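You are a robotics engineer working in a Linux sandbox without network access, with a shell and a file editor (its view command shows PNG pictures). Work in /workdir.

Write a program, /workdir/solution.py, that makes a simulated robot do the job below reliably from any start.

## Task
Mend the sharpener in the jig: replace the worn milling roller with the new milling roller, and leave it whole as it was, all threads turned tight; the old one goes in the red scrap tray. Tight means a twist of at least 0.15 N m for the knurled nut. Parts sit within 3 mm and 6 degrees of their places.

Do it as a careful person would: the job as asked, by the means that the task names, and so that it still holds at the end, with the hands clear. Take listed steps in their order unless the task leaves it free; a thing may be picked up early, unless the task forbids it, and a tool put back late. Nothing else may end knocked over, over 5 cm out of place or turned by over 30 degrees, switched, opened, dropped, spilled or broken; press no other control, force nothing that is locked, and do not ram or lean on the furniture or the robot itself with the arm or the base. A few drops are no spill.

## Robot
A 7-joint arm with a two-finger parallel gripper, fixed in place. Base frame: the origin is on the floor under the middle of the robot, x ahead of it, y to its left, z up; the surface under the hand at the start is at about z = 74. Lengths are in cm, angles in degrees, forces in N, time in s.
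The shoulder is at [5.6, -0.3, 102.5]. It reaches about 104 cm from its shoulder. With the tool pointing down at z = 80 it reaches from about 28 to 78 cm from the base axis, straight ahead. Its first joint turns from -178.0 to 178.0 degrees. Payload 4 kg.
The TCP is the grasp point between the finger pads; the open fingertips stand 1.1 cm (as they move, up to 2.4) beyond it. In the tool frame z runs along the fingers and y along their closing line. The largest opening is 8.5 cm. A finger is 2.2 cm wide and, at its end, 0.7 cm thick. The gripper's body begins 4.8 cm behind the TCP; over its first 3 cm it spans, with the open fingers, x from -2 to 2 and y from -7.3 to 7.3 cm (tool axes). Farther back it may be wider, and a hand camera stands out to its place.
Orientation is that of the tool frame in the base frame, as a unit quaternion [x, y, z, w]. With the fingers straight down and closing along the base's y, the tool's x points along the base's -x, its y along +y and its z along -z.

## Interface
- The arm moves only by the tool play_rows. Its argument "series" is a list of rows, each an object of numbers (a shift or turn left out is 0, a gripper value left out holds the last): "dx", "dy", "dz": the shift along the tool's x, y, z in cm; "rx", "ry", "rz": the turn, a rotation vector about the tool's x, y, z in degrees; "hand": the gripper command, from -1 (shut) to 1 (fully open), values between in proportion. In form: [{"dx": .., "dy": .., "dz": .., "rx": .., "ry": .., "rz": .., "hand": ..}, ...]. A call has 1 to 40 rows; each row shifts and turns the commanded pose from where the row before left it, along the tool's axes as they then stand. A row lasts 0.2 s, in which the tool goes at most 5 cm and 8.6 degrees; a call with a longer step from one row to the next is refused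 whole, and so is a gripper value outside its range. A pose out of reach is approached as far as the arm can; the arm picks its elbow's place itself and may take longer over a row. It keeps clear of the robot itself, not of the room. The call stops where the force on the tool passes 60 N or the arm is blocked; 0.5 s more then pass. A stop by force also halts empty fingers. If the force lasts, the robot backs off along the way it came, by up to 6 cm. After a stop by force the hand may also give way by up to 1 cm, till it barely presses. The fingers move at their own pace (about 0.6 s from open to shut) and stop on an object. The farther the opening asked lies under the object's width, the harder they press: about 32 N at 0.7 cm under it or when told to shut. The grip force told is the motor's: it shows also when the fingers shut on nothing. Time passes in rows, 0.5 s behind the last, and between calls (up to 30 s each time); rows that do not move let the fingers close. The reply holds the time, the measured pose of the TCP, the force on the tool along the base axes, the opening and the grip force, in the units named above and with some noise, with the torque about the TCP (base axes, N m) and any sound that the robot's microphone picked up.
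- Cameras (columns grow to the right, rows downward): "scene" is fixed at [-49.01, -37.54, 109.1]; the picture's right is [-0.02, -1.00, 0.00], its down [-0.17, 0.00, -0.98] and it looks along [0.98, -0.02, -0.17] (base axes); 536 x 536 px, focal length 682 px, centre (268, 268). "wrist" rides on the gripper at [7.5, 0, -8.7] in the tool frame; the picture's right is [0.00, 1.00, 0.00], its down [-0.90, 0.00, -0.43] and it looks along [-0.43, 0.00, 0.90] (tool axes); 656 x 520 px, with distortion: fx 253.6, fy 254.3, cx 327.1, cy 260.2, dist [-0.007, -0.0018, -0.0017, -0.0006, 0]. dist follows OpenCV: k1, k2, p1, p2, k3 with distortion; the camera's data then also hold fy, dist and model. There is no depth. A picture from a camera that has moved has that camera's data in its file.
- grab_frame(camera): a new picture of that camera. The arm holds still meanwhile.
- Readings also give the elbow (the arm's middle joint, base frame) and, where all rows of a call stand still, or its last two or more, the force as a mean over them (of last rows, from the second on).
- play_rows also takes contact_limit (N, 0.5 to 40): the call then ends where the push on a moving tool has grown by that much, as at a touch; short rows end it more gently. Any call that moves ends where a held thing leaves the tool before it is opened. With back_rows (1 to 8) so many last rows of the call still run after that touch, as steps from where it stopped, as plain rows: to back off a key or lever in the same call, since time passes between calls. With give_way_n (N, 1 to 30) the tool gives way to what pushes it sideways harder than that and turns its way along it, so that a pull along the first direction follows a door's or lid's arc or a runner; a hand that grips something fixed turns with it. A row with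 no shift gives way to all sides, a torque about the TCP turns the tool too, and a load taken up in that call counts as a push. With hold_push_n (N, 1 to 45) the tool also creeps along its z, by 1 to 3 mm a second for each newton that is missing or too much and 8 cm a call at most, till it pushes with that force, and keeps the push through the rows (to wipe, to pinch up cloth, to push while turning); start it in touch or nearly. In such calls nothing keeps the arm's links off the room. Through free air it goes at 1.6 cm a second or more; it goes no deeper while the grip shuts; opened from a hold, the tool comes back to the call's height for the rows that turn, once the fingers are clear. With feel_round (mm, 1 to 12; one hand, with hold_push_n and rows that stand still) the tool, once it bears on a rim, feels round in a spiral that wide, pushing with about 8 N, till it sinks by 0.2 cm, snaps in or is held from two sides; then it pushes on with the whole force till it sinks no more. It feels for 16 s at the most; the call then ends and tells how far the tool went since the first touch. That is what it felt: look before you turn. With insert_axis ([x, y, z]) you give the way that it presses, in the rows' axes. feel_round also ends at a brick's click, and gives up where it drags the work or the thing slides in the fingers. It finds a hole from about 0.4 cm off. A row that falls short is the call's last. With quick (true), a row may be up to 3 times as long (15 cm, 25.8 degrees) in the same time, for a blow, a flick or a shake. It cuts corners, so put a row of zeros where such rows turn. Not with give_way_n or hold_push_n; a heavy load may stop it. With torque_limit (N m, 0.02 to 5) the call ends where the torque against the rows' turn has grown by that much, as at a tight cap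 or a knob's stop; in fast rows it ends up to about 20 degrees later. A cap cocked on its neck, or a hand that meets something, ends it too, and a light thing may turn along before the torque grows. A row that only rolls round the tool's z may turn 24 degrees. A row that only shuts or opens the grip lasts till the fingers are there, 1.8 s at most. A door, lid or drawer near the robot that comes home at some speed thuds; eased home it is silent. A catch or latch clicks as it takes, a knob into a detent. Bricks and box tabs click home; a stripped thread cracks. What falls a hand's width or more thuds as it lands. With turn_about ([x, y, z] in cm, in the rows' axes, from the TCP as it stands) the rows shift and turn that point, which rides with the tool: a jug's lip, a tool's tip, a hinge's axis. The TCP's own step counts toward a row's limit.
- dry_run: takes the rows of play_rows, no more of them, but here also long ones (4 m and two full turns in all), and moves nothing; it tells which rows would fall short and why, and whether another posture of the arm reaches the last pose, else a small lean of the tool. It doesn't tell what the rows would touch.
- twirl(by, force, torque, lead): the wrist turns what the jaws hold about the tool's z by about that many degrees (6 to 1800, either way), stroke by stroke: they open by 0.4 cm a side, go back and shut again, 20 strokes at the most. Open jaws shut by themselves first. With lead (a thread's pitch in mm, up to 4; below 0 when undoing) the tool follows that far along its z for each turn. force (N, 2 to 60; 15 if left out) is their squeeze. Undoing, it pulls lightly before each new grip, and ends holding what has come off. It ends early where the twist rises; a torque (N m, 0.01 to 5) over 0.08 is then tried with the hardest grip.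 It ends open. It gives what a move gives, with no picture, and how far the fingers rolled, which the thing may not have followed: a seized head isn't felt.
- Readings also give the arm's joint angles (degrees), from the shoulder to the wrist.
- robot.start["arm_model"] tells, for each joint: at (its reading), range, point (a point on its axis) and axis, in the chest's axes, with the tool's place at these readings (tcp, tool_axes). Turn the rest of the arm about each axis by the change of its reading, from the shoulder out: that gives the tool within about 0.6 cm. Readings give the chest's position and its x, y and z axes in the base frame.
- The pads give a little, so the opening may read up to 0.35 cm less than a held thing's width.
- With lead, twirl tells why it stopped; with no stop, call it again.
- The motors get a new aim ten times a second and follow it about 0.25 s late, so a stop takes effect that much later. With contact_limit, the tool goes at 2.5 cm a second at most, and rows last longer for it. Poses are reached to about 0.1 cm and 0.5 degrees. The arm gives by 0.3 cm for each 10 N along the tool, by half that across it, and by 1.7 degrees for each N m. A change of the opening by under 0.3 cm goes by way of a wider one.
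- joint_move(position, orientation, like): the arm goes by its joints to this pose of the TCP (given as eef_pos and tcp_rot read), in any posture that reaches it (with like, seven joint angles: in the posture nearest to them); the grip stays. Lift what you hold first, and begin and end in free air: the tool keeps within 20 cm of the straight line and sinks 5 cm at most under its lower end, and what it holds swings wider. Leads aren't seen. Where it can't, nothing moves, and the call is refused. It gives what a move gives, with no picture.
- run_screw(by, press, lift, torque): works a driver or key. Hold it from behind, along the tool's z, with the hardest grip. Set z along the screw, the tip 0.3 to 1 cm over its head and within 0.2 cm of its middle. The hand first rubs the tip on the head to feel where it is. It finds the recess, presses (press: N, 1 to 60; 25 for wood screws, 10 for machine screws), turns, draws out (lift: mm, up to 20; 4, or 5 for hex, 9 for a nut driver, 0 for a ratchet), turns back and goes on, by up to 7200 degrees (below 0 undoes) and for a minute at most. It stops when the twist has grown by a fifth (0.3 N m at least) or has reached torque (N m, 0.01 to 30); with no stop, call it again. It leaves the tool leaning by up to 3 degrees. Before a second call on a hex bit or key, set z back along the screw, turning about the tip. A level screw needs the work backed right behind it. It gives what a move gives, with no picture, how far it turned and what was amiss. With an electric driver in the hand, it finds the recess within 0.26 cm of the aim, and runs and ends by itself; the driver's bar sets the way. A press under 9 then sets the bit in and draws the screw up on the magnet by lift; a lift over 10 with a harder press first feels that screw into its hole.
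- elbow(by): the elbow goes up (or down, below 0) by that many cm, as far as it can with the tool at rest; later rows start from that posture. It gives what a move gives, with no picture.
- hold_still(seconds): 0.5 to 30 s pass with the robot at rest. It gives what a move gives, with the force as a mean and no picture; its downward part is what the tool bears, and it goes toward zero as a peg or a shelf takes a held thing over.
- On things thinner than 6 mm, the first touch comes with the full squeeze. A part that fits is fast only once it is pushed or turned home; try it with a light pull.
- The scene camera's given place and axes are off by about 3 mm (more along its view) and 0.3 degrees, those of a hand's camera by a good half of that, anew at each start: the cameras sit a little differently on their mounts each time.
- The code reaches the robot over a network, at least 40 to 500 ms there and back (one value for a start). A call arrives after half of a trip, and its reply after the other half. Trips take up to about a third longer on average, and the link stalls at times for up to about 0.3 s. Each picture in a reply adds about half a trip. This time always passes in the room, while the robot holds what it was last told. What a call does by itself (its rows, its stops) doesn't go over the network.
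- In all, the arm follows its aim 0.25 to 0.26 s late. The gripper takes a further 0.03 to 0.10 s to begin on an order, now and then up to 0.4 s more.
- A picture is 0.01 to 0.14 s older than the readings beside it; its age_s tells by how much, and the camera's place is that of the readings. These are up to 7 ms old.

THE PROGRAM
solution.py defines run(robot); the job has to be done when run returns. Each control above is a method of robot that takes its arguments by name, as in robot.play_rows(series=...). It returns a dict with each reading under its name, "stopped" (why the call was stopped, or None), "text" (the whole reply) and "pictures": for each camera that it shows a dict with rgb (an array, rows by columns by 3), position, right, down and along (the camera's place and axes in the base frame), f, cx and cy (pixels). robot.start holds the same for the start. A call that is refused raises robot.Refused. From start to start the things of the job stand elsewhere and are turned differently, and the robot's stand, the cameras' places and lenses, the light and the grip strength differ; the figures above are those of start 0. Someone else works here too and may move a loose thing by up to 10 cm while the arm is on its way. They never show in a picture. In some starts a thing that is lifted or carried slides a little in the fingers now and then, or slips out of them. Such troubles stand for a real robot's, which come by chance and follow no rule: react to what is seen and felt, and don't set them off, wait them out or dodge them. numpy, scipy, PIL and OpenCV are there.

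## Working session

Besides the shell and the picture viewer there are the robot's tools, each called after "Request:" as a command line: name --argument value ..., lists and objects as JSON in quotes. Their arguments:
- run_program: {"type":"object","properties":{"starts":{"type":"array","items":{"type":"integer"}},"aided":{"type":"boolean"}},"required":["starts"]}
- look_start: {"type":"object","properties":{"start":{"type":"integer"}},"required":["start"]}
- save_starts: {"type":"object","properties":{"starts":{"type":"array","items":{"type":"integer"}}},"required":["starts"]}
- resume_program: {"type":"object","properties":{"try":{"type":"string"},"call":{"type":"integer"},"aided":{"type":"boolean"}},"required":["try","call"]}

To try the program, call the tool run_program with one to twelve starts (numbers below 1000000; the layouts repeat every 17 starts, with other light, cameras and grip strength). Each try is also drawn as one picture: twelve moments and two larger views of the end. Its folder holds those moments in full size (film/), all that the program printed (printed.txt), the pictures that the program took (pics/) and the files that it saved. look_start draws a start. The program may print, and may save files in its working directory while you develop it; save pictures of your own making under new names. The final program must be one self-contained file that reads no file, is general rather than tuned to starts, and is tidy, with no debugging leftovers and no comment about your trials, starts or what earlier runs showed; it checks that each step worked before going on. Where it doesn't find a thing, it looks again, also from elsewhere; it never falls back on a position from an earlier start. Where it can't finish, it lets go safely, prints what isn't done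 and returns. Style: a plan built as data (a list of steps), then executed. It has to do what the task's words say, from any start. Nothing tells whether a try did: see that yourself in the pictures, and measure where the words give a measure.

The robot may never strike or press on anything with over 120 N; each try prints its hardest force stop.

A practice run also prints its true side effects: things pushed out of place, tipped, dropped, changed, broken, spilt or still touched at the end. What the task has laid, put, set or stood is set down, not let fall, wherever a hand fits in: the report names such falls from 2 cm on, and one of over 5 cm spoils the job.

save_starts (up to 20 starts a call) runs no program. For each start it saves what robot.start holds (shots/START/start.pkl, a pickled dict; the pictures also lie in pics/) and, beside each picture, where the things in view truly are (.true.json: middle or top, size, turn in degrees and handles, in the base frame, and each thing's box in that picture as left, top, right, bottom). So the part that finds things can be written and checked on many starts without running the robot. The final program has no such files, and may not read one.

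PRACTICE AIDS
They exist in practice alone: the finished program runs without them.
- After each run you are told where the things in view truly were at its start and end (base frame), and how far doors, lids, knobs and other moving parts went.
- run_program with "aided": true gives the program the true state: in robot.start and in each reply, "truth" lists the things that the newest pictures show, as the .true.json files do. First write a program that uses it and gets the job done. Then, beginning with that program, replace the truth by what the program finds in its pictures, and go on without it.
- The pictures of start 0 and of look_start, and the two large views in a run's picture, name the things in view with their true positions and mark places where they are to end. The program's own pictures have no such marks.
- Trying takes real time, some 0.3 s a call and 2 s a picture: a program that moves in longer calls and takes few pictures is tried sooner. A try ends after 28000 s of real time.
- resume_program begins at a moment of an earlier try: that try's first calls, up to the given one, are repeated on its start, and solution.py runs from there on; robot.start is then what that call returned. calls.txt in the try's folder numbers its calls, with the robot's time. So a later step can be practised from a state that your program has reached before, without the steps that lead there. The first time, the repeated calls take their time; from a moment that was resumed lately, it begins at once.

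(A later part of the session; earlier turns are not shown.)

```bash
cd /workdir; cat src/50_bench.py src/55_handling.py
```

```text
# ---------------------------------------------------------------------------------------------
# The bench: where things are
# ---------------------------------------------------------------------------------------------

NOMINAL_TABLE = 74.0
TRAVEL_HEIGHT, OVERVIEW_HEIGHT = 20.0, 32.0
DEEPEST_VANTAGE = 8.0
SURE = 0.72
FREE_SPREAD = (0.4, 0.4, 0.4, 8, 8, 8)
UPRIGHT_SPREAD = (0.4, 0.4, 0.4, 1e-3, 1e-3, 8)
LEVEL_SPREAD = (0.3, 0.3, 1e-3, 1e-3, 1e-3, 3)


class Bench:
    """The things on the table, and the ways of finding them."""

    def __init__(self, robot):
        self.arm = Arm(robot)
        self.table = NOMINAL_TABLE
        self.jig, self.body = Thing("jig", JIG_KIND), Thing("body", BODY_KIND, np.eye(4))
        self.tray, self.holder = Thing("scrap tray", TRAY_KIND), Thing("roller holder", HOLDER_KIND)
        self.things = {thing.name: thing for thing in (
            self.jig, self.body, self.tray, self.holder,
            Thing("first nut", NUT_KIND, NUT_HOMES[0]), Thing("second nut", NUT_KIND, NUT_HOMES[1]),
            Thing("top", TOP_KIND, TOP_HOME), Thing("ring gear", RING_KIND, RING_HOME),
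            Thing("worn roller", WORN_KIND), Thing("new roller", NEW_KIND))}
        self.held = self.hold = self.overview = self.views = None

    def others(self, *things):
        """The placed shapes of all known things but these."""
        if self.held:
            self.held.pose = self.arm.pose @ self.hold
        return [(thing.shape, thing.pose) for thing in self.things.values()
                if thing.pose is not None and thing not in things]

    def mount(self, part):
        part.pose, part.mounted = self.body.pose @ part.home, True

    def above(self, tool, part=None, hold=None):
        """The tool raised till it, and a part that it holds, clear all things."""
        hang = -apply(placed(tool, 0) @ hold, part.shape.skin)[:, 2].min() if part else 0
        return raised(tool, max(self.table + TRAVEL_HEIGHT + max(hang - 2.4, 0) - tool[2, 3], 0))

    def travel(self, goal):
        """Go to a pose by way of the free air over the things, and feel the way down."""
        for tool in (self.arm.aim, goal):
            above = self.above(tool, self.held, self.hold)
            if not np.allclose(above, self.arm.aim, atol=0.02):
                self.arm.move(above)
        if above[2, 3] > goal[2, 3] + 0.05 and self.arm.feel(goal, CAREFUL, BUMP):
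            raise Trouble("something is in the way")

    def vantage(self, point, twist, height, back=3.0):
        """The upright tool at a height over the table with a point in view, drawn in to where it is safe."""
        home = placed(np.eye(4), self.arm.base) @ turn(z=self.arm.bearing(point)) @ shift(x=50)
        for share in np.linspace(0, 1, 21):
            spot = np.r_[(point + share * (home[:3, 3] - point))[:2], self.table + height]
            if self.jig.pose is not None:
                spot = spot - self.jig.pose[:3, 1] * max(apply(inverse(self.jig.pose), spot)[1] - DEEPEST_VANTAGE, 0)
            tool = shift(*spot) @ turn(z=self.arm.bearing(spot) + twist) @ DOWN @ shift(x=-back)
            if self.arm.reaches(tool):
                return tool
        raise Trouble("there is no place to look from")

    def look_from(self, tool):
        self.travel(tool)
        return self.arm.look()

    def look_at(self, point):
        """Two views of a point, from either side."""
        height = TRAVEL_HEIGHT + (self.held.shape.radius if self.held else 0)
        twists = (70 * self.arm.side, -70 * self.arm.side)
        self.views = [self.look_from(self.vantage(point, twist, height)) for twist in twists]
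        return self.views

    def look_over(self, point):
        """A wide view round a point."""
        return self.look_from(self.vantage(point, 145 * self.arm.side, OVERVIEW_HEIGHT, back=0))

    def examine(self, views, mount_spread=FIXED):
        """Fit the jig, and the body with all that is mounted on it, to the views."""
        teams = [[self.jig], [thing for thing in self.things.values() if thing.mounted]]
        groups = [Group([(thing.shape, thing.pose) for thing in team], team[0].pose, LEVEL_SPREAD) for team in teams]
        motions, correction = fit(views, groups, self.others(*teams[0], *teams[1]), mount_spread=mount_spread)
        for team, motion in zip(teams, motions):
            for thing in team:
                thing.pose = motion @ thing.pose
        self.arm.correction = self.arm.correction @ correction
        if apart(self.jig.pose, self.body.pose) > 0.5:
            raise Trouble("the sharpener doesn't sit in its jig")

    def floors(self, pose):
        """The heights of the level surfaces on which a thing at this pose may stand."""
        yield self.table
        for base, reach, height in ((self.holder, 2.5, HOLDER_SEAT), (self.tray, 5.0, TRAY_FLOOR), (self.body, 2.0, CARRIER)):
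            if base.pose is not None and apart(base.pose, pose) < reach:
                yield base.pose[2, 3] + height

    def refine(self, thing, views, pose, others):
        """A thing's pose as fitted to the views; if it is about upright on a level surface, then exactly so."""
        middle = shift(*thing.shape.middle)
        spread = LEVEL_SPREAD if len(views) == 1 else FREE_SPREAD if thing.kind.grip else UPRIGHT_SPREAD
        pose = fitted(views, thing.shape, pose, placed(np.eye(4), (pose @ middle)[:3, 3]), spread, others)
        for floor in self.floors(pose):
            if tilt_of(pose) < np.degrees(0.3 / thing.shape.radius) and abs(pose[2, 3] - floor) < 0.35:
                pose = shift(*(pose @ middle)[:2, 3], floor) @ turn(z=yaw_of(pose))
                return fitted(views, thing.shape, pose, pose, LEVEL_SPREAD, others, reaches=(2.5, 1.5))
        return pose

    def credible(self, thing, views, pose, others):
        """Whether a thing at this pose has its colour, rests on something and is not its twin."""
        warmth, lightness = tone(views, thing.shape, pose, others)
        height = apply(pose, thing.shape.skin)[:, 2].min() - self.table
        twins = [at for shape, at in others if shape is thing.shape]
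        return (thing.kind.warmth[0] < warmth < thing.kind.warmth[1]
                and thing.kind.lightness[0] < lightness < thing.kind.lightness[1]
                and all(np.linalg.norm(apply(pose, thing.shape.middle) - apply(at, thing.shape.middle)) > 1 for at in twins)
                and height > -0.7 and (height < 0.7 or gap_between(thing.shape, pose, others) < 0.7))

    def rate(self, thing, views, guesses):
        """Refine guesses at a thing's pose; gives (support, pose) for the credible ones, the best first."""
        others = self.others(thing)
        poses = [self.refine(thing, views, guess, others) for guess in guesses]
        return best_first((support(views, thing.shape, pose, others), pose) for pose in poses
                          if self.credible(thing, views, pose, others))

    def recognise(self, thing, views, point, guesses=()):
        """Seek a thing near a point, at any height and tilt if need be; tells whether it was found."""
        rated = self.rate(thing, views, guesses)
        if not rated or rated[0][0] < SURE:
            others = self.others(thing)
            flat = np.r_[point[:2], self.table]
            guesses = scan(views, thing.shape, orientations(thing.kind, thing.kind.rests), [flat],
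                           grid(around(5, 0.33), around(5, 0.33), [0]), others, 4)
            heights = [apply(pose, shape.skin)[:, 2].max() for shape, pose in others
                       if shape.distance(apply(inverse(pose), [flat + UP * z for z in range(16)])).min() < 1 + thing.shape.radius]
            if thing.kind.grip and heights:
                guesses += scan(views, thing.shape, orientations(thing.kind, (0, 15, 30)),
                                [flat + UP * z for z in np.arange(1.6, max(heights) - self.table + 2, 3.6)],
                                grid(around(2.4, 0.4), around(2.4, 0.4), around(1.2, 0.6)), others, 6)
            rated = best_first(rated + self.rate(thing, views, guesses))
        if not rated or rated[0][0] < thing.kind.proof:
            return False
        thing.pose = rated[0][1] if thing.pose is None else likest(thing.kind, rated[0][1], thing.pose)
        return True

    def search(self, thing, point):
        """Seek a thing all round a point, from one place after another."""
        outward = turn(z=self.arm.bearing(point))
        for offset in ((0, 0, 0), (-14, 0, 0), (0, 20, 0), (0, -20, 0), (-14, 35, 0)):
            view = self.look_over(point + apply(outward, offset))
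            tiles = np.r_[view.tool[:2, 3], self.table] + grid(around(30, 12), around(30, 12), [0])
            guesses = scan([view], thing.shape, orientations(thing.kind, thing.kind.rests), tiles,
                           grid(around(6, 0.5), around(6, 0.5), [0]), self.others(thing), 10)
            for score, guess in self.rate(thing, [view], guesses)[:2]:
                middle = apply(guess, thing.shape.middle)
                if score > 0.8 * thing.kind.proof and self.recognise(thing, self.look_at(middle), middle, [guess]):
                    return
            if not any(offset) and thing.kind.grip:
                for base in (self.body, self.holder, self.tray):
                    if self.recognise(thing, self.look_at(base.middle), base.middle):
                        return
        raise Trouble(f"the {thing.name} is nowhere to be seen")

    def locate(self, thing):
        """Look where a thing is now."""
        for base in (self.holder, self.tray):
            if thing.kind.grip and apart(base.pose, thing.pose) < 3:
                before = base.pose
                self.locate(base)
                thing.pose = base.pose @ inverse(before) @ thing.pose
        views = self.look_at(self.body.middle if thing.mounted else thing.middle)
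        if thing.mounted:
            self.examine(views)
        elif not self.recognise(thing, views, thing.middle, [thing.pose]):
            self.search(thing, thing.middle)


# ---------------------------------------------------------------------------------------------
# Handling parts
# ---------------------------------------------------------------------------------------------

FINGER_ROOM = 1.5
HOVER = 1.5
SEATED, HOP, GIVE = 0.65, 0.3, 0.4
STEEPEST = 60


def grasp(part, lean=0, along=0):
    """The tool's pose in the frame of a part that it grips."""
    grip = part.kind.grip
    height = grip.height if abs(lean) <= 30 else grip.waist
    return shift(along, 0, height) @ turn(y=lean) @ DOWN @ shift(z=grip.bite - fingertip(grip.width))


def grasps(bench, part, most_lean):
    """Tool poses that grip a part where it lies, the handiest first."""
    tilt, rated = tilt_of(part.pose), []
    if not part.kind.period:
        part.pose = placed(turn(z=heading(part.pose[:3, 2])) @ turn(y=tilt), part.pose[:3, 3])
    spins = range(0, 360, 180 if part.kind.period or 25 < tilt < 155 else 30)
    for spin, lean, along in product(spins, range(-180, 180, 15), part.kind.grip.shifts):
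        tool = part.pose @ turn(z=spin) @ grasp(part, lean, along)
        slant = 180 - tilt_of(tool)
        if slant <= most_lean + 1:
            cost = bench.arm.strain(tool) + lean ** 2 / 60 + 3 * abs(along)
            rated += [(-cost - 20 * lift, raised(tool, lift)) for lift in (0, 0.2, 0.4, 0.7)
                      if lift < 0.25 + np.sin(np.radians(slant))]
    return [tool for _, tool in best_first(rated)]


def has_room(bench, tool, part, hold, give=0.0):
    """Whether the arm gets there from above, and the hand, shut on the part or open, touches nothing else."""
    if not (bench.arm.reaches(tool) and bench.arm.reaches(bench.above(tool, part, hold))):
        return False
    width = part.kind.grip.width
    hand = [(WRIST, 0.6 - give), (fingers(width), 0.04 - give), (fingers(width + FINGER_ROOM), 0.04 - give)]
    return (all(apply(tool, shape.skin)[:, 2].min() > bench.table + margin for shape, margin in hand)
            and all(gap_between(shape, tool, bench.others(part)) > margin for shape, margin in hand)
            and (tilt_of(tool) > 160 or bench.arm.can_pass(bench.above(tool, part, hold), tool)))


def placing(bench, part, hold, goals, most_lean=STEEPEST + 15, give=0.0):
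    """The handiest tool pose that brings a part, held so, to the first goal that allows it; or None."""
    for goal in goals:
        tools = [goal @ turn(z=spin) @ inverse(hold) for spin in range(0, 360, 360 if part.kind.period else 15)]
        for tool in sorted(tools, key=bench.arm.strain):
            if 180 - tilt_of(tool) <= most_lean + 1 and has_room(bench, tool, part, hold, give):
                return tool
    return None


def plan_grasp(bench, part, goals, most_lean):
    """A tool pose that grips a part so that it can be brought to one of the goals; or None."""
    for tool in grasps(bench, part, most_lean):
        hold = inverse(tool) @ part.pose
        if has_room(bench, tool, part, hold) and placing(bench, part, hold, goals, most_lean) is not None:
            return tool
    return None


def free_spots(bench, part, tilt=0):
    """Poses for a part on bare table in front of the jig, best on the side away from the tray."""
    jig, others = bench.jig.pose, bench.others(part)
    side = -np.sign(apply(inverse(jig), bench.tray.middle)[0])
    room = part.shape.radius + 2.5
    patch = np.array([point for point in grid(around(room, 0.3), around(room, 0.3), [0]) if np.linalg.norm(point) < room])
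    spots = []
    for place in sorted(grid(around(28, 2), range(-22, 3, 2), [0]), key=lambda at: np.linalg.norm(at - [16 * side, -8, 0])):
        point = apply(jig, place)
        gaps = [shape.distance(apply(inverse(pose), point + UP)) - 4 * (shape is JIG) for shape, pose in others]
        if min(gaps) > room + 1 and all(np.linalg.norm(point - spot) > 5 for spot in spots):
            spots += [point] if bench.overview.blank(point + patch, others) else []
        if len(spots) == 3:
            break
    if tilt:
        return [resting(part.shape, turn(z=bench.arm.bearing(spot) + 180) @ turn(y=tilt), spot) for spot in spots]
    return [placed(jig, spot) @ turn(z=spin) for spot in spots for spin in range(0, 360, 90 if part.kind.period else 360)]


def take_hold(bench, part, hold):
    part.mounted = False
    bench.held, bench.hold, bench.arm.load = part, hold, part.kind.grip.width


def pick(bench, part, tool):
    """Grip a part as planned, after a last look at it, and draw it clear."""
    arm, width = bench.arm, part.kind.grip.width
    hold = inverse(tool) @ part.pose
    bench.travel(bench.above(tool))
    arm.open(width + FINGER_ROOM)
    bench.travel(raised(tool, 2 * HOVER))
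    arm.settle(raised(tool, 2 * HOVER), 0.15)
    if not part.mounted:
        view = arm.look()
        rated = bench.rate(part, [*bench.views, view], [part.pose])
        if not rated or support([view], part.shape, rated[0][1], bench.others(part)) < 0.7 * part.kind.proof:
            raise Trouble(f"the {part.name} is no longer where it was")
        part.pose = rated[0][1]
        tool = part.pose @ inverse(hold)
    if arm.feel(tool, CAREFUL, BUMP):
        raise Trouble(f"the fingers don't get round the {part.name}")
    arm.settle(tool, 0.08)
    arm.close_on(width)
    error = inverse(arm.pose) @ tool
    take_hold(bench, part, shift(error[0, 3], 0, error[2, 3]) @ turn(y=rotation_of(error)[1]) @ hold)
    axis = part.pose[:3, 2] if tilt_of(part.pose) < 30 else UP
    if arm.push(shift(*4.5 * axis) @ arm.aim, CAREFUL, BUMP):
        arm.move(tool, CAREFUL)
        let_go(bench)
        raise Trouble(f"the {part.name} is stuck")


def check_grip(bench, view):
    """See how the held part sits between the pads: it may have tipped or slid down."""
    part, grip = bench.held, bench.held.kind.grip
    others, pose = bench.others(part), view.tool @ bench.hold
    pads = view.tool @ shift(z=fingertip(grip.width) - grip.bite)
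    slips = [(0.05, np.zeros(6), (0.05, 0.03, 0.05, 0.1, 0.5, 0.1))]
    slips += [(0, (0, 0, 0, 0, tip, 0), (0.05, 0.03, 0.05, 0.1, 4, 0.1)) for tip in (-12, -8, -4, 4, 8, 12)]
    slips += [(0, (0, 0, slide, 0, 0, 0), (0.05, 0.03, 0.3, 0.1, 0.5, 0.1)) for slide in (0.25, 0.5, 0.75)]
    rated = []
    for bonus, slip, spread in slips:
        guess = fitted([view], part.shape, pivoted(pose, pads, slip), pads, spread, others, reaches=(3, 2, 1.5))
        rated.append((bonus + support([view], part.shape, guess, others), guess))
    bench.hold = inverse(view.tool) @ best_first(rated)[0][1]


def probes(count):
    """Level offsets in a spiral that starts fine and grows coarser, longer along x than across."""
    for k in range(count):
        yield 0.055 * k ** 0.65 * np.array([np.cos(2.4 * k), 0.6 * np.sin(2.4 * k), 0])


def seat(bench, tool, count):
    """Lower the held part till it is home; where it catches, lift a little and try beside the spot."""
    arm, across = bench.arm, turn(z=split(tool)[1])
    lowest, offsets, centre = np.inf, probes(count), np.zeros(3)
    while (offset := next(offsets, None)) is not None:
        target = shift(*centre + apply(across, offset)) @ tool
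        beside = raised(target, arm.aim[2, 3] - tool[2, 3])
        if arm.feel(beside, SLOW, TOUCH):
            centre += 0.1 * unit(arm.pause() * [1, 1, 0])
            continue
        if not arm.push(raised(target, -SEATED), SLOW, TOUCH):
            raise Trouble(f"nothing bears the {bench.held.name} where it should")
        height = arm.pose[2, 3] - tool[2, 3]
        if height < SEATED:
            return
        if height < lowest - 0.4:
            lowest, offsets, centre = height, probes(count), (target - tool)[:3, 3]
            next(offsets)
        arm.move(raised(arm.aim, HOP), SLOW)
    raise Trouble(f"the {bench.held.name} doesn't go down to its place")


def let_go(bench):
    """Open the fingers a little and draw them up."""
    arm = bench.arm
    if bench.held:
        bench.held.pose, bench.held = arm.pose @ bench.hold, None
    arm.open(arm.opening + FINGER_ROOM)
    arm.move(raised(arm.aim, 2 * HOVER), CAREFUL)


def put(bench, goals, entry=0.0, tries=1):
    """Set the held part down at the first goal that suits; entry is the height of what it slides over."""
    arm, part = bench.arm, bench.held
    for _ in range(3):
        tool = placing(bench, part, bench.hold, goals, give=GIVE)
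        if tool is None:
            break
        goal = tool @ bench.hold
        bench.travel(raised(tool, entry + HOVER))
        check_grip(bench, arm.look())
        tool = goal @ inverse(bench.hold)
        if has_room(bench, tool, part, bench.hold, GIVE):
            arm.settle(raised(tool, entry + SEATED))
            seat(bench, tool, tries)
            return let_go(bench)
    raise Trouble(f"the {part.name} can't be set down as it is held")


def set_aside(bench, part):
    """Move a part that was just seen to a free spot: upright, or else a quarter turn nearer to that."""
    for tilt in (0, 90):
        goals = free_spots(bench, part, tilt)
        tool = plan_grasp(bench, part, goals, STEEPEST)
        if tool is not None:
            pick(bench, part, tool)
            return put(bench, goals)
    raise Trouble(f"the {part.name} can't be gripped where it lies")


def fetch(bench, part, goals):
    """Pick up a part that was just seen, in a grip that suits the goals; if need be, stand it up first."""
    for _ in range(4):
        tool = plan_grasp(bench, part, goals, STEEPEST / 2)
        if tool is not None:
            return pick(bench, part, tool)
        set_aside(bench, part)
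        bench.locate(part)
    raise Trouble(f"there is no fit grip on the {part.name}")


def clear_hand(bench):
    """Leave the hand empty and in free air, setting down what it holds."""
    if bench.held and bench.arm.load:
        if bench.arm.push(bench.above(bench.arm.aim, bench.held, bench.hold), CAREFUL, BUMP):
            return let_go(bench)
        put(bench, free_spots(bench, bench.held) + free_spots(bench, bench.held, 90))
    elif bench.held or bench.arm.aim[2, 3] < bench.table + TRAVEL_HEIGHT - 1:
        let_go(bench)
    bench.travel(bench.above(bench.arm.aim))
```

```bash
cd /workdir; cat src/60_steps.py
```

```text
# ---------------------------------------------------------------------------------------------
# The steps
# ---------------------------------------------------------------------------------------------

STROKE, MOST_STROKES = 288, 14
NUT_OPENING, PAD_GIVE = 3.4, 0.05
SNUG, TIGHT, TIGHT_ENOUGH = 0.1, 0.22, 0.185     # N m
ATTEMPTS = 6


def is_at(part, goal, distance=0.35, angle=8):
    error = inverse(goal) @ likest(part.kind, part.pose, goal)
    return (np.linalg.norm(apply(error, part.shape.middle) - part.shape.middle) < distance and tilt_of(error) < angle
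            and (not part.kind.period or abs(yaw_of(error)) < angle))


def on_stud(bench, nut):
    return is_at(nut, raised(bench.body.pose @ nut.home, THREAD_LENGTH / 2), THREAD_LENGTH / 2 + 0.25, 12)


def in_tray(bench, part):
    points = apply(inverse(bench.tray.pose) @ part.pose, part.shape.skin)
    return np.all(np.abs(points[:, :2]) < TRAY_INSIDE) and points[:, 2].min() < TRAY_FLOOR + 0.5


def find_sharpener(bench):
    """Find the sharpener near the red tray; its frame has y pointing away from the robot."""
    for thing in bench.things.values():
        thing.pose = None
    spot = red_spot(bench.arm.robot.grab_frame(camera="scene")["pictures"]["scene"], bench.table)
    sharpener = Thing("sharpener", SHARPENER_KIND)
    bench.search(sharpener, bench.arm.pose[:3, 3] if spot is None else spot)
    outward = sharpener.pose[:3, 1] @ (sharpener.middle - bench.arm.base) > 0
    bench.jig.pose = bench.body.pose = sharpener.pose @ turn(z=0 if outward else 180)
    bench.table = sharpener.pose[2, 3]
    for thing in bench.things.values():
        if thing.home is not None:
            bench.mount(thing)


def feel_height(bench):
    """Touch the boss of the sharpener's top, and so learn how high everything stands."""
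    arm, opening = bench.arm, 1.0
    boss = bench.things["top"].pose @ shift(z=BOSS_TOP + fingertip(opening))
    tool = min((boss @ turn(z=spin) @ DOWN for spin in (0, 180)), key=arm.strain)
    bench.travel(bench.above(tool))
    arm.open(opening)
    bench.travel(raised(tool, HOVER))
    if not arm.push(raised(tool, -HOVER), SLOW, TOUCH):
        raise Trouble("the fingertips didn't meet the sharpener's top")
    rise = arm.pose[2, 3] + PAD_GIVE - tool[2, 3]
    bench.table += rise
    for thing in bench.things.values():
        thing.pose = None if thing.pose is None else raised(thing.pose, rise)
    arm.move(raised(tool, 2 * HOVER), CAREFUL)
    arm.open(FULL_OPENING)


def survey(bench):
    """Find the sharpener, and from views all round it, how the camera sits on the hand."""
    find_sharpener(bench)
    side, top = bench.arm.side, bench.things["top"]
    views = [bench.look_from(bench.vantage(bench.body.middle, side * twist, TRAVEL_HEIGHT + extra))
             for twist, extra in ((140, 0), (70, 6), (0, 0), (-70, 6), (-140, 0))]
    for _ in range(2):
        bench.examine(views, MOUNT_SPREAD)
    if support(views, TOP, top.pose, bench.others(top)) < TOP_KIND.proof:
        raise Trouble("the views of the sharpener don't agree")
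    feel_height(bench)
    bench.examine(views, MOUNT_SPREAD)


def find_stock(bench):
    """Find the tray, and the holder with the new roller on it."""
    for thing in (bench.tray, bench.holder):
        bench.search(thing, bench.body.middle)
    bench.things["new roller"].pose = raised(bench.holder.pose, HOLDER_SEAT)


def at_nut(bench, nut, twist):
    """The tool's pose, at a twist, round a nut that is home."""
    home = (bench.body.pose @ nut.home)[:3, 3]
    return placed(turn(z=bench.arm.bearing(home) + twist), home) @ grasp(nut)


def reach_nut(bench, nut, twist):
    """Bring the open fingers down round a nut on its stud."""
    tool = at_nut(bench, nut, twist)
    bench.travel(bench.above(tool))
    bench.arm.open(NUT_OPENING + 0.6)
    bench.arm.settle(raised(tool, 2 * HOVER), 0.15)
    if bench.arm.feel(tool, CAREFUL, BUMP):
        raise Trouble(f"the fingers don't get round the {nut.name}")


def grip_nut(bench, nut, twist):
    """Let go of a nut on its stud, turn the fingers round it to a twist, and grip it anew."""
    arm = bench.arm
    arm.open(NUT_OPENING)
    arm.roll(twist - arm.twist(arm.aim))
    arm.settle(at_nut(bench, nut, twist), 0.14)
    arm.close_on(nut.kind.grip.width)


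def unscrew(bench, nut):
    """Turn a nut till it comes off at a light pull; ends holding it."""
    arm = bench.arm
    reach_nut(bench, nut, -STROKE / 2)
    left = bench.body.pose[2, 3] + nut.home[2, 3] + THREAD_LENGTH - nut.pose[2, 3]
    for _ in range(MOST_STROKES):
        grip_nut(bench, nut, -STROKE / 2)
        arm.roll(STROKE, PITCH)
        left -= STROKE / 360 * PITCH
        level = arm.aim
        if left < 0 and not arm.push(raised(level, HOVER), SLOW, TOUCH):
            return take_hold(bench, nut, inverse(grasp(nut)) @ shift(z=THREAD_LENGTH - PITCH))
        if left < 0:
            arm.move(level, SLOW)
    raise Trouble(f"the {nut.name} doesn't come off")


def tighten(bench, nut):
    """Turn a nut on slowly, feeling the twist; gives the highest twist that it bore."""
    arm, best = bench.arm, 0.0

    def twist():
        return np.mean([arm.robot.hold_still(seconds=0.5)["torque"][2] for _ in range(4)])

    grip_nut(bench, nut, STROKE / 2)
    free = twist()
    for _ in range(24):
        arm.roll(-5, step=2.5)
        if arm.reading["torque"][2] - free > TIGHT_ENOUGH:
            best = max(best, twist() - free)
        if best > TIGHT:
            break
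    return best


def take_off(bench, name):
    """Take a part off the sharpener and leave it standing on the table."""
    part = bench.things[name]
    bench.overview = bench.look_over(bench.body.middle)
    for _ in range(4):
        bench.locate(part)
        if tilt_of(part.pose) < 3 and abs(part.pose[2, 3] - bench.table) < 0.3:
            return
        if part.kind is NUT_KIND and on_stud(bench, part):
            unscrew(bench, part)
            put(bench, free_spots(bench, part))
        else:
            set_aside(bench, part)
    raise Trouble(f"the {name} doesn't stay on the table")


def find_roller(bench):
    """See on which side of the open body the worn roller stands: the new one belongs there."""
    worn, views = bench.things["worn roller"], bench.look_at(bench.body.middle)
    bench.examine(views)
    rated = bench.rate(worn, views, [bench.body.pose @ home for home in ROLLER_HOMES])
    if not rated or rated[0][0] < worn.kind.proof:
        raise Trouble("the worn roller doesn't show in the body")
    worn.home = bench.things["new roller"].home = min(ROLLER_HOMES, key=lambda home: apart(bench.body.pose @ home, rated[0][1]))
    bench.mount(worn)


def scrap(bench, name):
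    """See to it that a part is in the tray."""
    part = bench.things[name]
    if apart(part.pose, bench.tray.pose) > 3:
        bench.locate(bench.tray)
    bench.locate(part)
    if in_tray(bench, part):
        return
    floor = raised(bench.tray.pose, TRAY_FLOOR)
    goals = [floor] + [resting(part.shape, floor @ turn(z=spin) @ turn(y=90), floor[:3, 3]) for spin in (0, 180)]
    fetch(bench, part, goals)
    put(bench, goals)
    bench.locate(part)
    if not in_tray(bench, part):
        raise Trouble(f"the {name} isn't in the tray")


def slide_on(bench, part, goal, entry):
    """Fetch a part and slide it down over the pin or studs whose tips are at a height on the body."""
    fetch(bench, part, [bench.body.pose @ goal])
    put(bench, [bench.body.pose @ goal], entry - goal[2, 3], tries=30)
    bench.locate(part)


def put_on(bench, name, entry):
    """See to it that a part is home in the sharpener."""
    part = bench.things[name]
    bench.overview = bench.look_over(bench.body.middle)
    bench.locate(bench.body)
    bench.locate(part)
    if not is_at(part, bench.body.pose @ part.home):
        slide_on(bench, part, part.home, entry)
        if not is_at(part, bench.body.pose @ part.home):
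            raise Trouble(f"the {name} isn't home")
    bench.mount(part)


def screw_on(bench, name):
    """Put a nut on its stud, run it down and turn it tight."""
    arm, nut = bench.arm, bench.things[name]
    bench.overview = bench.look_over(bench.body.middle)
    bench.locate(bench.body)
    bench.locate(nut)
    if not on_stud(bench, nut):
        slide_on(bench, nut, raised(nut.home, THREAD_LENGTH), STUD_TOP)
        if not on_stud(bench, nut):
            raise Trouble(f"the {name} isn't on its stud")
    reach_nut(bench, nut, STROKE / 2)
    for _ in range(MOST_STROKES):
        grip_nut(bench, nut, STROKE / 2)
        if arm.roll(-STROKE, PITCH, torque_limit=SNUG) and tighten(bench, nut) > TIGHT_ENOUGH:
            break
    else:
        raise Trouble(f"the {name} doesn't get tight")
    let_go(bench)
    bench.locate(nut)
    if not is_at(nut, bench.body.pose @ nut.home):
        raise Trouble(f"the {name} is tight before it is home")
    bench.mount(nut)


PLAN = [
    ("survey the sharpener", survey),
    ("find the tray and the new roller", find_stock),
    ("take off the first nut", take_off, "first nut"),
    ("take off the second nut", take_off, "second nut"),
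    ("take off the top", take_off, "top"),
    ("take off the ring gear", take_off, "ring gear"),
    ("find the worn roller", find_roller),
    ("put the worn roller in the tray", scrap, "worn roller"),
    ("put in the new roller", put_on, "new roller", PIN_TOP),
    ("put on the ring gear", put_on, "ring gear", STUD_TOP),
    ("put on the top", put_on, "top", STUD_TOP),
    ("screw on the first nut", screw_on, "first nut"),
    ("screw on the second nut", screw_on, "second nut"),
    ("see that the worn roller is still in the tray", scrap, "worn roller"),
]


def perform(bench, label, action, *arguments):
    """Do a step, starting over with an empty hand where it goes wrong; tells whether it got done."""
    for _ in range(ATTEMPTS):
        try:
            clear_hand(bench)
            action(bench, *arguments)
            return True
        except (Trouble, bench.arm.robot.Refused) as trouble:
            print(f"{label}: {trouble}")
    return False


def run(robot):
    bench = Bench(robot)
    left = list(PLAN)
    while left and perform(bench, *left[0]):
        left.pop(0)
    perform(bench, "clear the hand", clear_hand)
    print("Not done: " + "; ".join(step[0] for step in left) if left else "The sharpener is mended.")
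```

```bash
cd /workdir; ls runs/015_start3 runs/015_start3/film | head -50; for s in 3 4; do echo "#### $s"; grep -v '      \. ' runs/015_start$s/log.txt | cut -c1-230 | head -90; done
```

```text
runs/015_start3:
calls.txt
film
film.png
log.txt
pics
printed.txt
shots.bin
solution.py

runs/015_start3/film:
00_0s.png
01_29s.png
02_77s.png
03_104s.png
04_129s.png
05_196s.png
06_247s.png
07_352s.png
08_435s.png
09_537s.png
10_732s.png
11_780s.png
#### 3
   0    0.0  ===== survey the sharpener
   1    0.0   SEARCH sharpener [ 24.39 -64.25  74.  ]
   3    2.8    rate sharpener 1 views 10 guesses [0.87 0.87 0.87 0.87 0.87 0.87 0.44 0.4  0.37 0.33] [ 32.59 -45.45  74.  ] t0.0 y45.0 tone [0.07 0.54] 
   7   21.5     rate sharpener 2 views 1 guesses [0.47] [ 32.36 -45.21  74.  ] t0.0 y45.4 tone [0.07 0.86] 
   7   21.5     rate sharpener 2 views 4 guesses [0.46 0.46 0.43 0.38] [ 32.38 -45.2   74.  ] t0.0 y45.2 tone [0.07 0.86] 
   7   21.5    recognise sharpener True cpu 1.7
  17   38.0   examine [ 32.53 -45.21  74.  ] t0.0 y-134.9 in jig [0.03 0.01] corr [-0.02 -0.09 -0.3 ] [0.09 0.15 0.07] ERR [ 0.03 -0.01  0.05] true tilt 0 dyaw 0.1 {'body': 0.04, 'first ': 0.89, 'second': 0.92, 'top': 0.84, 'ring 
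  17   38.0   examine [ 32.53 -45.21  74.  ] t0.0 y-134.9 in jig [0.03 0.01] corr [-0.02 -0.09 -0.3 ] [0.09 0.16 0.07] ERR [ 0.03 -0.01  0.05] true tilt 0 dyaw 0.1 {'body': 0.04, 'first ': 0.89, 'second': 0.92, 'top': 0.84, 'ring 
  23   56.6   push True short by [ 0.01 -0.    1.45]
  25   60.3   examine [ 32.53 -45.21  74.  ] t0.0 y-134.9 in jig [0.03 0.01] corr [-0.02 -0.09 -0.3 ] [0.09 0.16 0.07] ERR [ 0.03 -0.01  0.05] true tilt 0 dyaw 0.1 {'body': 0.04, 'first ': 0.89, 'second': 0.92, 'top': 0.84, 'ring 
  25   60.3  ===== find the tray and the new roller
  26   61.9   SEARCH scrap tray [ 32.53 -45.21  81.55]
  28   63.9    rate scrap tray 1 views 10 guesses [0.74 0.73 0.73 0.73 0.73 0.73 0.73 0.73 0.73 0.73] [ 22.62 -63.63  74.  ] t0.0 y45.4 tone [0.8  0.08] ERR [ 0.02 -0.03 -0.05] true tilt 0 dyaw 0.4
  32   76.8     rate scrap tray 2 views 1 guesses [0.74] [ 22.64 -63.51  74.  ] t0.0 y45.1 tone [0.57 0.28] ERR [ 0.04  0.09 -0.05] true tilt 0 dyaw 0.1
  32   76.8    recognise scrap tray True cpu 0.1
  32   76.8   SEARCH roller holder [ 32.53 -45.21  81.55]
  34   79.7    rate roller holder 1 views 10 guesses [0.82 0.82 0.4 ] [ 11.27 -47.01  74.  ] t0.0 y45.3 tone [0.42 0.57] ERR [-0.03  0.09  0.  ] true tilt 0 dyaw 0.3
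  38   88.3     rate roller holder 2 views 1 guesses [0.94] [ 11.33 -46.98  74.  ] t0.0 y45.8 tone [0.37 1.01] ERR [0.03 0.12 0.  ] true tilt 0 dyaw 0.8
  38   88.3    recognise roller holder True cpu 0.1
  38   88.3  ===== take off the first nut
  44  100.3   examine [ 32.54 -45.21  74.  ] t0.0 y-135.0 in jig [0.03 0.02] corr [-0.02 -0.09 -0.3 ] [0.09 0.16 0.07] ERR [ 0.04 -0.01  0.05] true tilt 0 dyaw 0.0 {'body': 0.0, 'first ': 0.83, 'second': 0.9, 'top': 0.9, 'ring g':
  87  208.9   push False short by [-0.01 -0.03  0.06]
  87  208.9   PUT first nut [ 40.96 -28.17  74.  ] t0.0 y-134.8
  92  222.2    grip first nut moved [-0.02  0.02  0.  ] tip 0.1 support 0.70 ERR [-0.03 -0.01 -0.04] true tilt 0
  98  231.4     push True short by [-0.05 -0.    0.62]
  98  231.4    SEATED first nut after 1 pushes; off [-0.05 -0.   -0.03]
 105  243.5    rate first nut 2 views 1 guesses [0.92] [ 40.89 -28.12  74.  ] t0.0 y90.3 tone [0.06 0.42] ERR [-0.01 -0.02  0.  ] true tilt 0
 105  243.5   recognise first nut True cpu 0.1
 105  243.5  ===== take off the second nut
 111  255.3   examine [ 32.57 -45.2   74.  ] t0.0 y-134.5 in jig [-0.01  0.04] corr [-0.02 -0.09 -0.3 ] [0.09 0.16 0.07] ERR [-0.03 -0.    0.05] true tilt 0 dyaw 0.5 {'body': 0.61, 'second': 0.88, 'top': 0.91, 'ring g': 0.15}
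 155  370.9   push False short by [-0.03  0.05  0.12]
 155  370.9   PUT second nut [ 33.87 -23.96  74.  ] t0.0 y-134.8
 160  385.6    grip second nut moved [-0.03  0.01 -0.  ] tip 0.1 support 0.68 ERR [ 0.   -0.03  0.  ] true tilt 0
 168  396.6     push True short by [ 0.04 -0.01  0.63]
 168  396.6    SEATED second nut after 1 pushes; off [ 0.04 -0.01 -0.02]
 175  409.4    rate second nut 2 views 1 guesses [0.93] [ 39.49 -21.06  74.  ] t0.0 y105.5 tone [0.06 0.41] ERR [-0.01  0.04  0.  ] true tilt 0
 175  409.4   recognise second nut True cpu 0.1
 175  409.4  ===== take off the top
 181  421.1   examine [ 32.54 -45.19  74.  ] t0.0 y-134.5 in jig [0.   0.04] corr [-0.02 -0.09 -0.3 ] [0.09 0.16 0.07] ERR [-0.06  0.01  0.05] true tilt 0 dyaw 0.5 {'body': 0.48, 'top': 0.9, 'ring g': 0.99}
 273  421.1   plan top 0 goals None cpu 3.3
 365  421.1   plan top 0 goals None cpu 3.3
 371  483.2   examine [ 32.55 -45.19  74.  ] t0.0 y-134.4 in jig [-0.01  0.03] corr [-0.02 -0.09 -0.3 ] [0.09 0.16 0.07] ERR [-0.05  0.01  0.05] true tilt 0 dyaw 0.6 {'body': 0.47, 'top': 0.91, 'ring g': 0.35}
 463  483.2   plan top 0 goals None cpu 3.1
 555  483.2   plan top 0 goals None cpu 3.3
 561  544.9   examine [ 32.55 -45.19  74.  ] t0.0 y-134.4 in jig [-0.01  0.04] corr [-0.02 -0.09 -0.3 ] [0.09 0.16 0.07] ERR [-0.05  0.01  0.05] true tilt 0 dyaw 0.6 {'body': 0.44, 'top': 0.91, 'ring g': 0.67}
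 653  544.9   plan top 0 goals None cpu 3.0
 745  544.9   plan top 0 goals None cpu 3.1
 751  606.3   examine [ 32.54 -45.18  74.  ] t0.0 y-134.4 in jig [-0.01  0.03] corr [-0.02 -0.09 -0.3 ] [0.09 0.16 0.07] ERR [-0.06  0.02  0.05] true tilt 0 dyaw 0.6 {'body': 0.44, 'top': 0.92, 'ring g': 0.35}
 843  606.3   plan top 0 goals None cpu 3.1
 935  606.3   plan top 0 goals None cpu 3.1
 941  667.9   examine [ 32.55 -45.2   74.  ] t0.0 y-134.5 in jig [0.   0.03] corr [-0.02 -0.09 -0.3 ] [0.09 0.16 0.07] ERR [-0.05 -0.    0.05] true tilt 0 dyaw 0.5 {'body': 0.49, 'top': 0.9, 'ring g': 0.0}
1033  667.9   plan top 0 goals None cpu 3.1
1125  667.9   plan top 0 goals None cpu 3.2
1131  729.5   examine [ 32.57 -45.2   74.  ] t0.0 y-134.5 in jig [-0.01  0.03] corr [-0.02 -0.09 -0.3 ] [0.09 0.16 0.07] ERR [-0.03  0.    0.05] true tilt 0 dyaw 0.5 {'body': 0.51, 'top': 0.91, 'ring g': 0.34}
1223  729.5   plan top 0 goals None cpu 2.9
1315  729.5   plan top 0 goals None cpu 3.1
1315  729.5  ===== clear the hand
1315  729.5  END cpu 65
#### 4
   0    0.0  ===== survey the sharpener
   1    0.0   SEARCH sharpener [ 28.64 -74.61  74.  ]
   3    2.8    rate sharpener 1 views 10 guesses [0.74 0.74 0.74 0.73 0.73 0.73 0.73 0.32 0.28 0.27] [ 39.65 -52.21  74.  ] t0.0 y45.1 tone [0.05 0.44] 
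   7   21.2     rate sharpener 2 views 1 guesses [0.62] [ 39.66 -52.34  74.  ] t0.0 y45.0 tone [0.08 0.75] 
   7   21.2     rate sharpener 2 views 4 guesses [0.63 0.62 0.62 0.31] [ 39.65 -52.34  74.  ] t0.0 y45.0 tone [0.08 0.75] 
   7   21.2    recognise sharpener True cpu 1.7
  17   37.0   examine [ 39.59 -52.33  74.  ] t0.0 y-135.1 in jig [ 0.03 -0.  ] corr [0.   0.01 0.24] [-0.08  0.01  0.02] ERR [-0.01 -0.03  0.05] true tilt 0 dyaw -0.1 {'body': 0.11, 'first ': 0.85, 'second': 0.85, 'top': 0.79, 'ri
  17   37.0   examine [ 39.59 -52.33  74.  ] t0.0 y-135.1 in jig [ 0.03 -0.  ] corr [0.   0.01 0.24] [-0.08  0.01  0.02] ERR [-0.01 -0.03  0.05] true tilt 0 dyaw -0.1 {'body': 0.11, 'first ': 0.85, 'second': 0.85, 'top': 0.79, 'ri
  23   55.4   push True short by [ 0.04 -0.01  1.46]
  25   59.2   examine [ 39.59 -52.33  74.01] t0.0 y-135.1 in jig [ 0.03 -0.  ] corr [0.01 0.01 0.23] [-0.08  0.01  0.03] ERR [-0.01 -0.03  0.06] true tilt 0 dyaw -0.1 {'body': 0.11, 'first ': 0.85, 'second': 0.86, 'top': 0.79, 'ri
  25   59.2  ===== find the tray and the new roller
  26   60.7   SEARCH scrap tray [ 39.59 -52.33  81.56]
  28   62.5    rate scrap tray 1 views 10 guesses [0.68 0.68 0.67 0.67 0.67 0.67 0.67 0.67 0.67 0.67] [ 29.67 -70.79  74.01] t0.0 y45.1 tone [0.81 0.09] ERR [-0.03 -0.09 -0.04] true tilt 0 dyaw 0.1
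  32   74.7     rate scrap tray 2 views 1 guesses [0.6] [ 29.94 -70.89  74.01] t0.0 y44.8 tone [0.7  0.13] ERR [ 0.24 -0.19 -0.04] true tilt 0 dyaw -0.2
  32   74.7     rate scrap tray 2 views 4 guesses [0.49 0.49 0.48 0.39] [ 29.77 -70.85  74.01] t0.0 y47.2 tone [0.7  0.13] ERR [ 0.07 -0.15 -0.04] true tilt 0 dyaw 2.2
  32   74.7    recognise scrap tray True cpu 1.3
  32   74.7   SEARCH roller holder [ 39.59 -52.33  81.56]
  34   78.6    rate roller holder 1 views 10 guesses [0.78 0.78 0.78] [ 22.73 -56.68  74.01] t0.0 y-10.1 tone [0.4 0.7] ERR [0.03 0.12 0.01] true tilt 0 dyaw -0.1
  38   87.0     rate roller holder 2 views 1 guesses [0.94] [ 22.69 -56.73  74.01] t0.0 y-10.0 tone [0.37 0.96] ERR [-0.01  0.07  0.01] true tilt 0 dyaw 0.0
  38   87.0    recognise roller holder True cpu 0.1
  38   87.0  ===== take off the first nut
  44   98.3   examine [ 39.6  -52.35  74.01] t0.0 y-135.2 in jig [0.03 0.01] corr [0.01 0.01 0.23] [-0.08  0.01  0.03] ERR [-0.   -0.05  0.06] true tilt 0 dyaw -0.2 {'body': 0.0, 'first ': 0.85, 'second': 0.84, 'top': 0.85, 'ring 
  88  211.5   push False short by [ 0.   -0.    0.09]
  88  211.5   PUT first nut [ 48.13 -35.37  74.01] t0.0 y-135.1
  93  224.6    grip first nut moved [-0.04  0.    0.01] tip 0.1 support 0.65 ERR [-0.04 -0.02  0.01] true tilt 0
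  99  233.3     push True short by [-0.03  0.01  0.71]
  99  233.3    SEATED first nut after 1 pushes; off [-0.03  0.01  0.06]
 106  245.2    rate first nut 2 views 1 guesses [0.84] [ 48.14 -35.42  74.01] t0.0 y90.4 tone [0.07 0.35] ERR [ 0.04 -0.02  0.01] true tilt 0
 106  245.2   recognise first nut True cpu 0.1
 106  245.2  ===== take off the second nut
 112  256.4   examine [ 39.61 -52.39  74.01] t0.0 y-135.2 in jig [0.05 0.05] corr [0.01 0.01 0.23] [-0.08  0.01  0.03] ERR [0.01 0.01 0.06] true tilt 0 dyaw -0.2 {'body': 0.63, 'second': 0.83, 'top': 0.82, 'ring g': 0.0}
 156  374.4   push False short by [-0.05  0.    0.11]
 156  374.4   PUT second nut [ 41.05 -31.1   74.01] t0.0 y-135.1
 161  388.4    grip second nut moved [-0.04 -0.    0.01] tip 0.1 support 0.78 ERR [-0.04 -0.03 -0.04] true tilt 0
 168  398.2     push True short by [-0.02  0.02  0.63]
 168  398.2    SEATED second nut after 1 pushes; off [-0.02  0.02 -0.02]
 175  410.1    rate second nut 2 views 1 guesses [0.85] [ 41.07 -31.11  74.01] t0.0 y90.6 tone [0.07 0.35] ERR [ 0.07 -0.01  0.01] true tilt 0
 175  410.1   recognise second nut True cpu 0.1
 175  410.1  ===== take off the top
 181  421.1   examine [ 39.58 -52.34  74.01] t0.0 y-134.4 in jig [0.04 0.  ] corr [0.01 0.01 0.23] [-0.08  0.01  0.03] ERR [-0.02 -0.04  0.06] true tilt 0 dyaw -0.4 {'body': 0.42, 'top': 0.84, 'ring g': 0.0}
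 181  421.1   plan top 4 goals [ 39.58 -52.34  87.85] lean 0 twist 103 cpu 0.0
 181  421.1   PICK top
 193  439.6    push False short by [-0.03  0.04  0.  ]
 193  439.6   PUT top [ 50.96 -24.04  74.01] t0.0 y-135.1
 198  454.2    grip top moved [-0.01  0.01  0.39] tip 0.4 support 0.83 ERR [-0.04  0.02  0.03] true tilt 0 dyaw -0.0
 203  461.6     push True short by [0.01 0.11 0.66]
 203  461.6    SEATED top after 1 pushes; off [0.01 0.11 0.01]
 210  471.9    rate top 2 views 1 guesses [0.93] [ 50.97 -23.95  74.01] t0.0 y-135.1 tone [0.03 1.31] ERR [-0.03 -0.05  0.01] true tilt 0 dyaw -0.1
 210  471.9   recognise top True cpu 0.1
 210  471.9  ===== take off the ring gear
 216  484.2   examine [ 39.6  -52.34  74.01] t0.0 y-134.4 in jig [0.05 0.03] corr [0.01 0.01 0.23] [-0.08  0.01  0.03] ERR [-0.   -0.04  0.06] true tilt 0 dyaw -0.4 {'body': 0.44, 'ring g': 0.82}
 382  484.2   plan ring gear 0 goals None cpu 2.8
 548  484.2   plan ring gear 0 goals None cpu 3.2
 554  563.5   examine [ 39.58 -52.37  74.01] t0.0 y-134.4 in jig [0.06 0.02] corr [0.01 0.01 0.23] [-0.08  0.01  0.03] ERR [-0.02 -0.07  0.06] true tilt 0 dyaw -0.4 {'body': 0.48, 'ring g': 0.81}
 720  563.5   plan ring gear 0 goals None cpu 3.1
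 886  563.5   plan ring gear 0 goals None cpu 3.0
 892  643.5   examine [ 39.58 -52.35  74.01] t0.0 y-134.4 in jig [0.05 0.02] corr [0.01 0.01 0.23] [-0.08  0.01  0.03] ERR [-0.02 -0.05  0.06] true tilt 0 dyaw -0.4 {'body': 0.5, 'ring g': 0.82}
1058  643.5   plan ring gear 0 goals None cpu 3.0
1224  643.5   plan ring gear 0 goals None cpu 2.9
1230  722.4   examine [ 39.58 -52.36  74.01] t0.0 y-134.3 in jig [0.06 0.02] corr [0.01 0.01 0.23] [-0.08  0.01  0.03] ERR [-0.02 -0.06  0.06] true tilt 0 dyaw -0.3 {'body': 0.47, 'ring g': 0.82}
1396  722.4   plan ring gear 0 goals None cpu 3.0
1562  722.4   plan ring gear 0 goals None cpu 2.6
1568  802.2   examine [ 39.6  -52.35  74.01] t0.0 y-134.4 in jig [0.06 0.02] corr [0.01 0.01 0.23] [-0.08  0.01  0.03] ERR [ 0.   -0.05  0.06] true tilt 0 dyaw -0.4 {'body': 0.47, 'ring g': 0.81}
1734  802.2   plan ring gear 0 goals None cpu 3.1
1900  802.2   plan ring gear 0 goals None cpu 2.9
1906  881.6   examine [ 39.58 -52.37  74.01] t0.0 y-134.5 in jig [0.05 0.01] corr [0.01 0.01 0.23] [-0.08  0.01  0.03] ERR [-0.02 -0.07  0.06] true tilt 0 dyaw -0.5 {'body': 0.46, 'ring g': 0.79}
2072  881.6   plan ring gear 0 goals None cpu 3.0
2238  881.6   plan ring gear 0 goals None cpu 3.2
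2238  881.6  ===== clear the hand
2238  881.6  END cpu 65
```

```bash
cd /workdir; cat dev/core.py dev/t5.py dev/sub.py dev/mont.py
```

```text
import glob,pickle,sys,time
exec(compile(''.join(open(f).read() for f in sorted(glob.glob('/workdir/src/[0-9]*.py'))),'core','exec'))
np.set_printoptions(suppress=True,precision=2,linewidth=200)
def tool_of(p,R):
    T=np.eye(4); T[:3,:3]=R; T[:3,3]=p; return T
def start_mount(n):
    s=pickle.load(open(f'/workdir/shots/{n}/start.pkl','rb'))
    return inverse(tool_of(s['eef_pos'],Rotation.from_quat(s['tcp_rot']).as_matrix()))@camera_pose(s['pictures']['wrist'])
def draw(view,items,others=(),centre=None,half=110,s=3,text='',hand=False):
    c=np.array([328,290]) if centre is None else view.project(np.array(centre)[None])[0].astype(int)
    c=np.clip(c,half,view.size-half); l,t=c-half
    im=cv2.resize(view.picture['rgb'][t:t+2*half,l:l+2*half,::-1],None,fx=s,fy=s,interpolation=cv2.INTER_CUBIC)
    im=(255*(im/255.)**0.7).astype(np.uint8)
    def dot(u,col):
        u=(u-[l,t]+0.5)*s-0.5; cv2.circle(im,(int(u[0]*16),int(u[1]*16)),14,col,-1,cv2.LINE_AA,4)
    items=list(items)
    for i,(sh,P) in enumerate(items):
        p,n=view.edges(sh,P,without(items,i)+list(others)); o=view.match(p,n,1.5)
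        for u,k in zip(view.project(p),o): dot(u,(0,255,0) if abs(k)<1 else (0,0,255))
    if hand:
        p,_=view.fingers.edges(apply(inverse(view.tool),view.camera[:3,3]))
        for u in view.project(apply(view.tool,p)): dot(u,(255,255,0))
    cv2.putText(im,text,(4,14),0,0.5,(0,255,255),1,cv2.LINE_AA)
    return im
def sheet(ims,cols,out='/tmp/a.png'):
    ims=list(ims)+[np.zeros_like(ims[0])]*(-len(ims)%cols)
    cv2.imwrite(out,np.vstack([np.hstack(ims[i:i+cols]) for i in range(0,len(ims),cols)]))
exec(open('/workdir/dev/core.py').read())
class Stub:
    def __init__(s,n): s.start=pickle.load(open(f'/workdir/shots/{n}/start.pkl','rb'))
ims=[]
for n in map(int,sys.argv[1:]):
    S=pickle.load(open(f'/workdir/runs/006_start{n}/shots.pkl','rb')); b=Bench(Stub(n)); M=b.arm.mount
    V=lambda s:View(s['pic'],M,b.arm.correction,s['width'])
    T={t['name']:t for t in S[0]['truth']}
    b.jig.pose=b.body.pose=shift(*T['sharpener top']['centre'][:2],74)@turn(z=-135)
    for t in b.things.values():
        if t.home is not None: b.mount(t)
    vs=[V(s) for s in S[1:5]]
    for _ in range(2): b.examine(vs,MOUNT_SPREAD)
    vs=[V(s) for s in S if s['tag']=='new']
    b.holder.pose=shift(*T['roller holder']['centre'][:2],74)@turn(z=T['roller holder']['yaw'])@shift(.2,.1)
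    new=b.things['new roller']; new.pose=raised(b.holder.pose,1.4)
    r=b.rate(b.holder,vs,[b.holder.pose]); b.holder.pose=r[0][1]
    r2=b.rate(new,vs,[new.pose]); new.pose=r2[0][1]
    print(n,'holder %.2f'%r[0][0],b.holder.pose[:3,3]-[*T['roller holder']['centre'][:2],74],'roller %.2f'%r2[0][0],new.pose[:3,3]-b.holder.pose[:3,3],'%.1f'%tilt_of(new.pose),np.array(tone(vs,ROLLER,new.pose,b.others(new))))
    ims.append(draw(vs[0],[(ROLLER,new.pose)],b.others(new),centre=new.middle,half=50,s=2.5,text=str(n)))
    H=[s for s in S if s['tag']=='held']
    P=tool_of(H[0]['p'],H[0]['R']); hold=inverse(P)@raised(b.holder.pose,1.4); hold[1,3]=0
    for s in H:
        t={t['name']:t for t in s['truth']}['new milling roller']
        if s['width']<1: break
        v=V(s); b.arm.reading=dict(eef_pos=s['p'],tcp_rot=Rotation.from_matrix(s['R']).as_quat())
        take_hold(b,new,hold); check_grip(b,v)
        p=v.tool@b.hold
        print('    err',apply(inverse(v.tool),apply(p,[0,0,2.9]))-apply(inverse(v.tool),t['centre']),'tilt %.1f'%tilt_of(p),t['tilt'],'moved',(b.hold-hold)[:3,3],'%.2f'%support([v],ROLLER,p,b.others(new)))
        ims.append(draw(v,[(ROLLER,p)],b.others(new),centre=apply(p,[0,0,3]),half=50,s=2.5))
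    ims+=[ims[0]*0]*(-len(ims)%6)
sheet(ims,6)
def sub(p,*pairs):
    p='/workdir/'+p if '/' in p else '/workdir/src/'+p; s=open(p).read()
    for a,b in pairs:
        if isinstance(a,tuple):
            i=s.index(a[0]); j=s.index(a[1],i) if a[1] else len(s); s=s[:i]+b+s[j:]
        else:
            assert a in s,a; s=s.replace(a,b)
    open(p,'w').write(s)
import sys
from PIL import Image, ImageDraw
def mont(files,out,cols=2,crop=None,scale=1.0):
    ims=[Image.open(f).convert('RGB') for f in files]
    if crop: ims=[i.crop(crop) for i in ims]
    ims=[i.resize((int(i.width*scale),int(i.height*scale)),Image.LANCZOS) for i in ims]
    w=max(i.width for i in ims);h=max(i.height for i in ims)
    M=Image.new('RGB',(w*cols,h*((len(ims)+cols-1)//cols)))
    for k,(i,f) in enumerate(zip(ims,files)):
        ImageDraw.Draw(i).text((3,3),'/'.join(f.split('/')[-3::2]),fill=(255,255,0))
        M.paste(i,(k%cols*w,k//cols*h))
    M.save(out)
if __name__=='__main__':
    import argparse
    a=argparse.ArgumentParser();a.add_argument('f',nargs='+');a.add_argument('-o',default='/tmp/a.png');a.add_argument('-c',type=int,default=2);a.add_argument('-s',type=float,default=1);a.add_argument('-r',default=None)
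    a=a.parse_args()
    mont(a.f,a.o,a.c,tuple(map(int,a.r.split(','))) if a.r else None,a.s)
```

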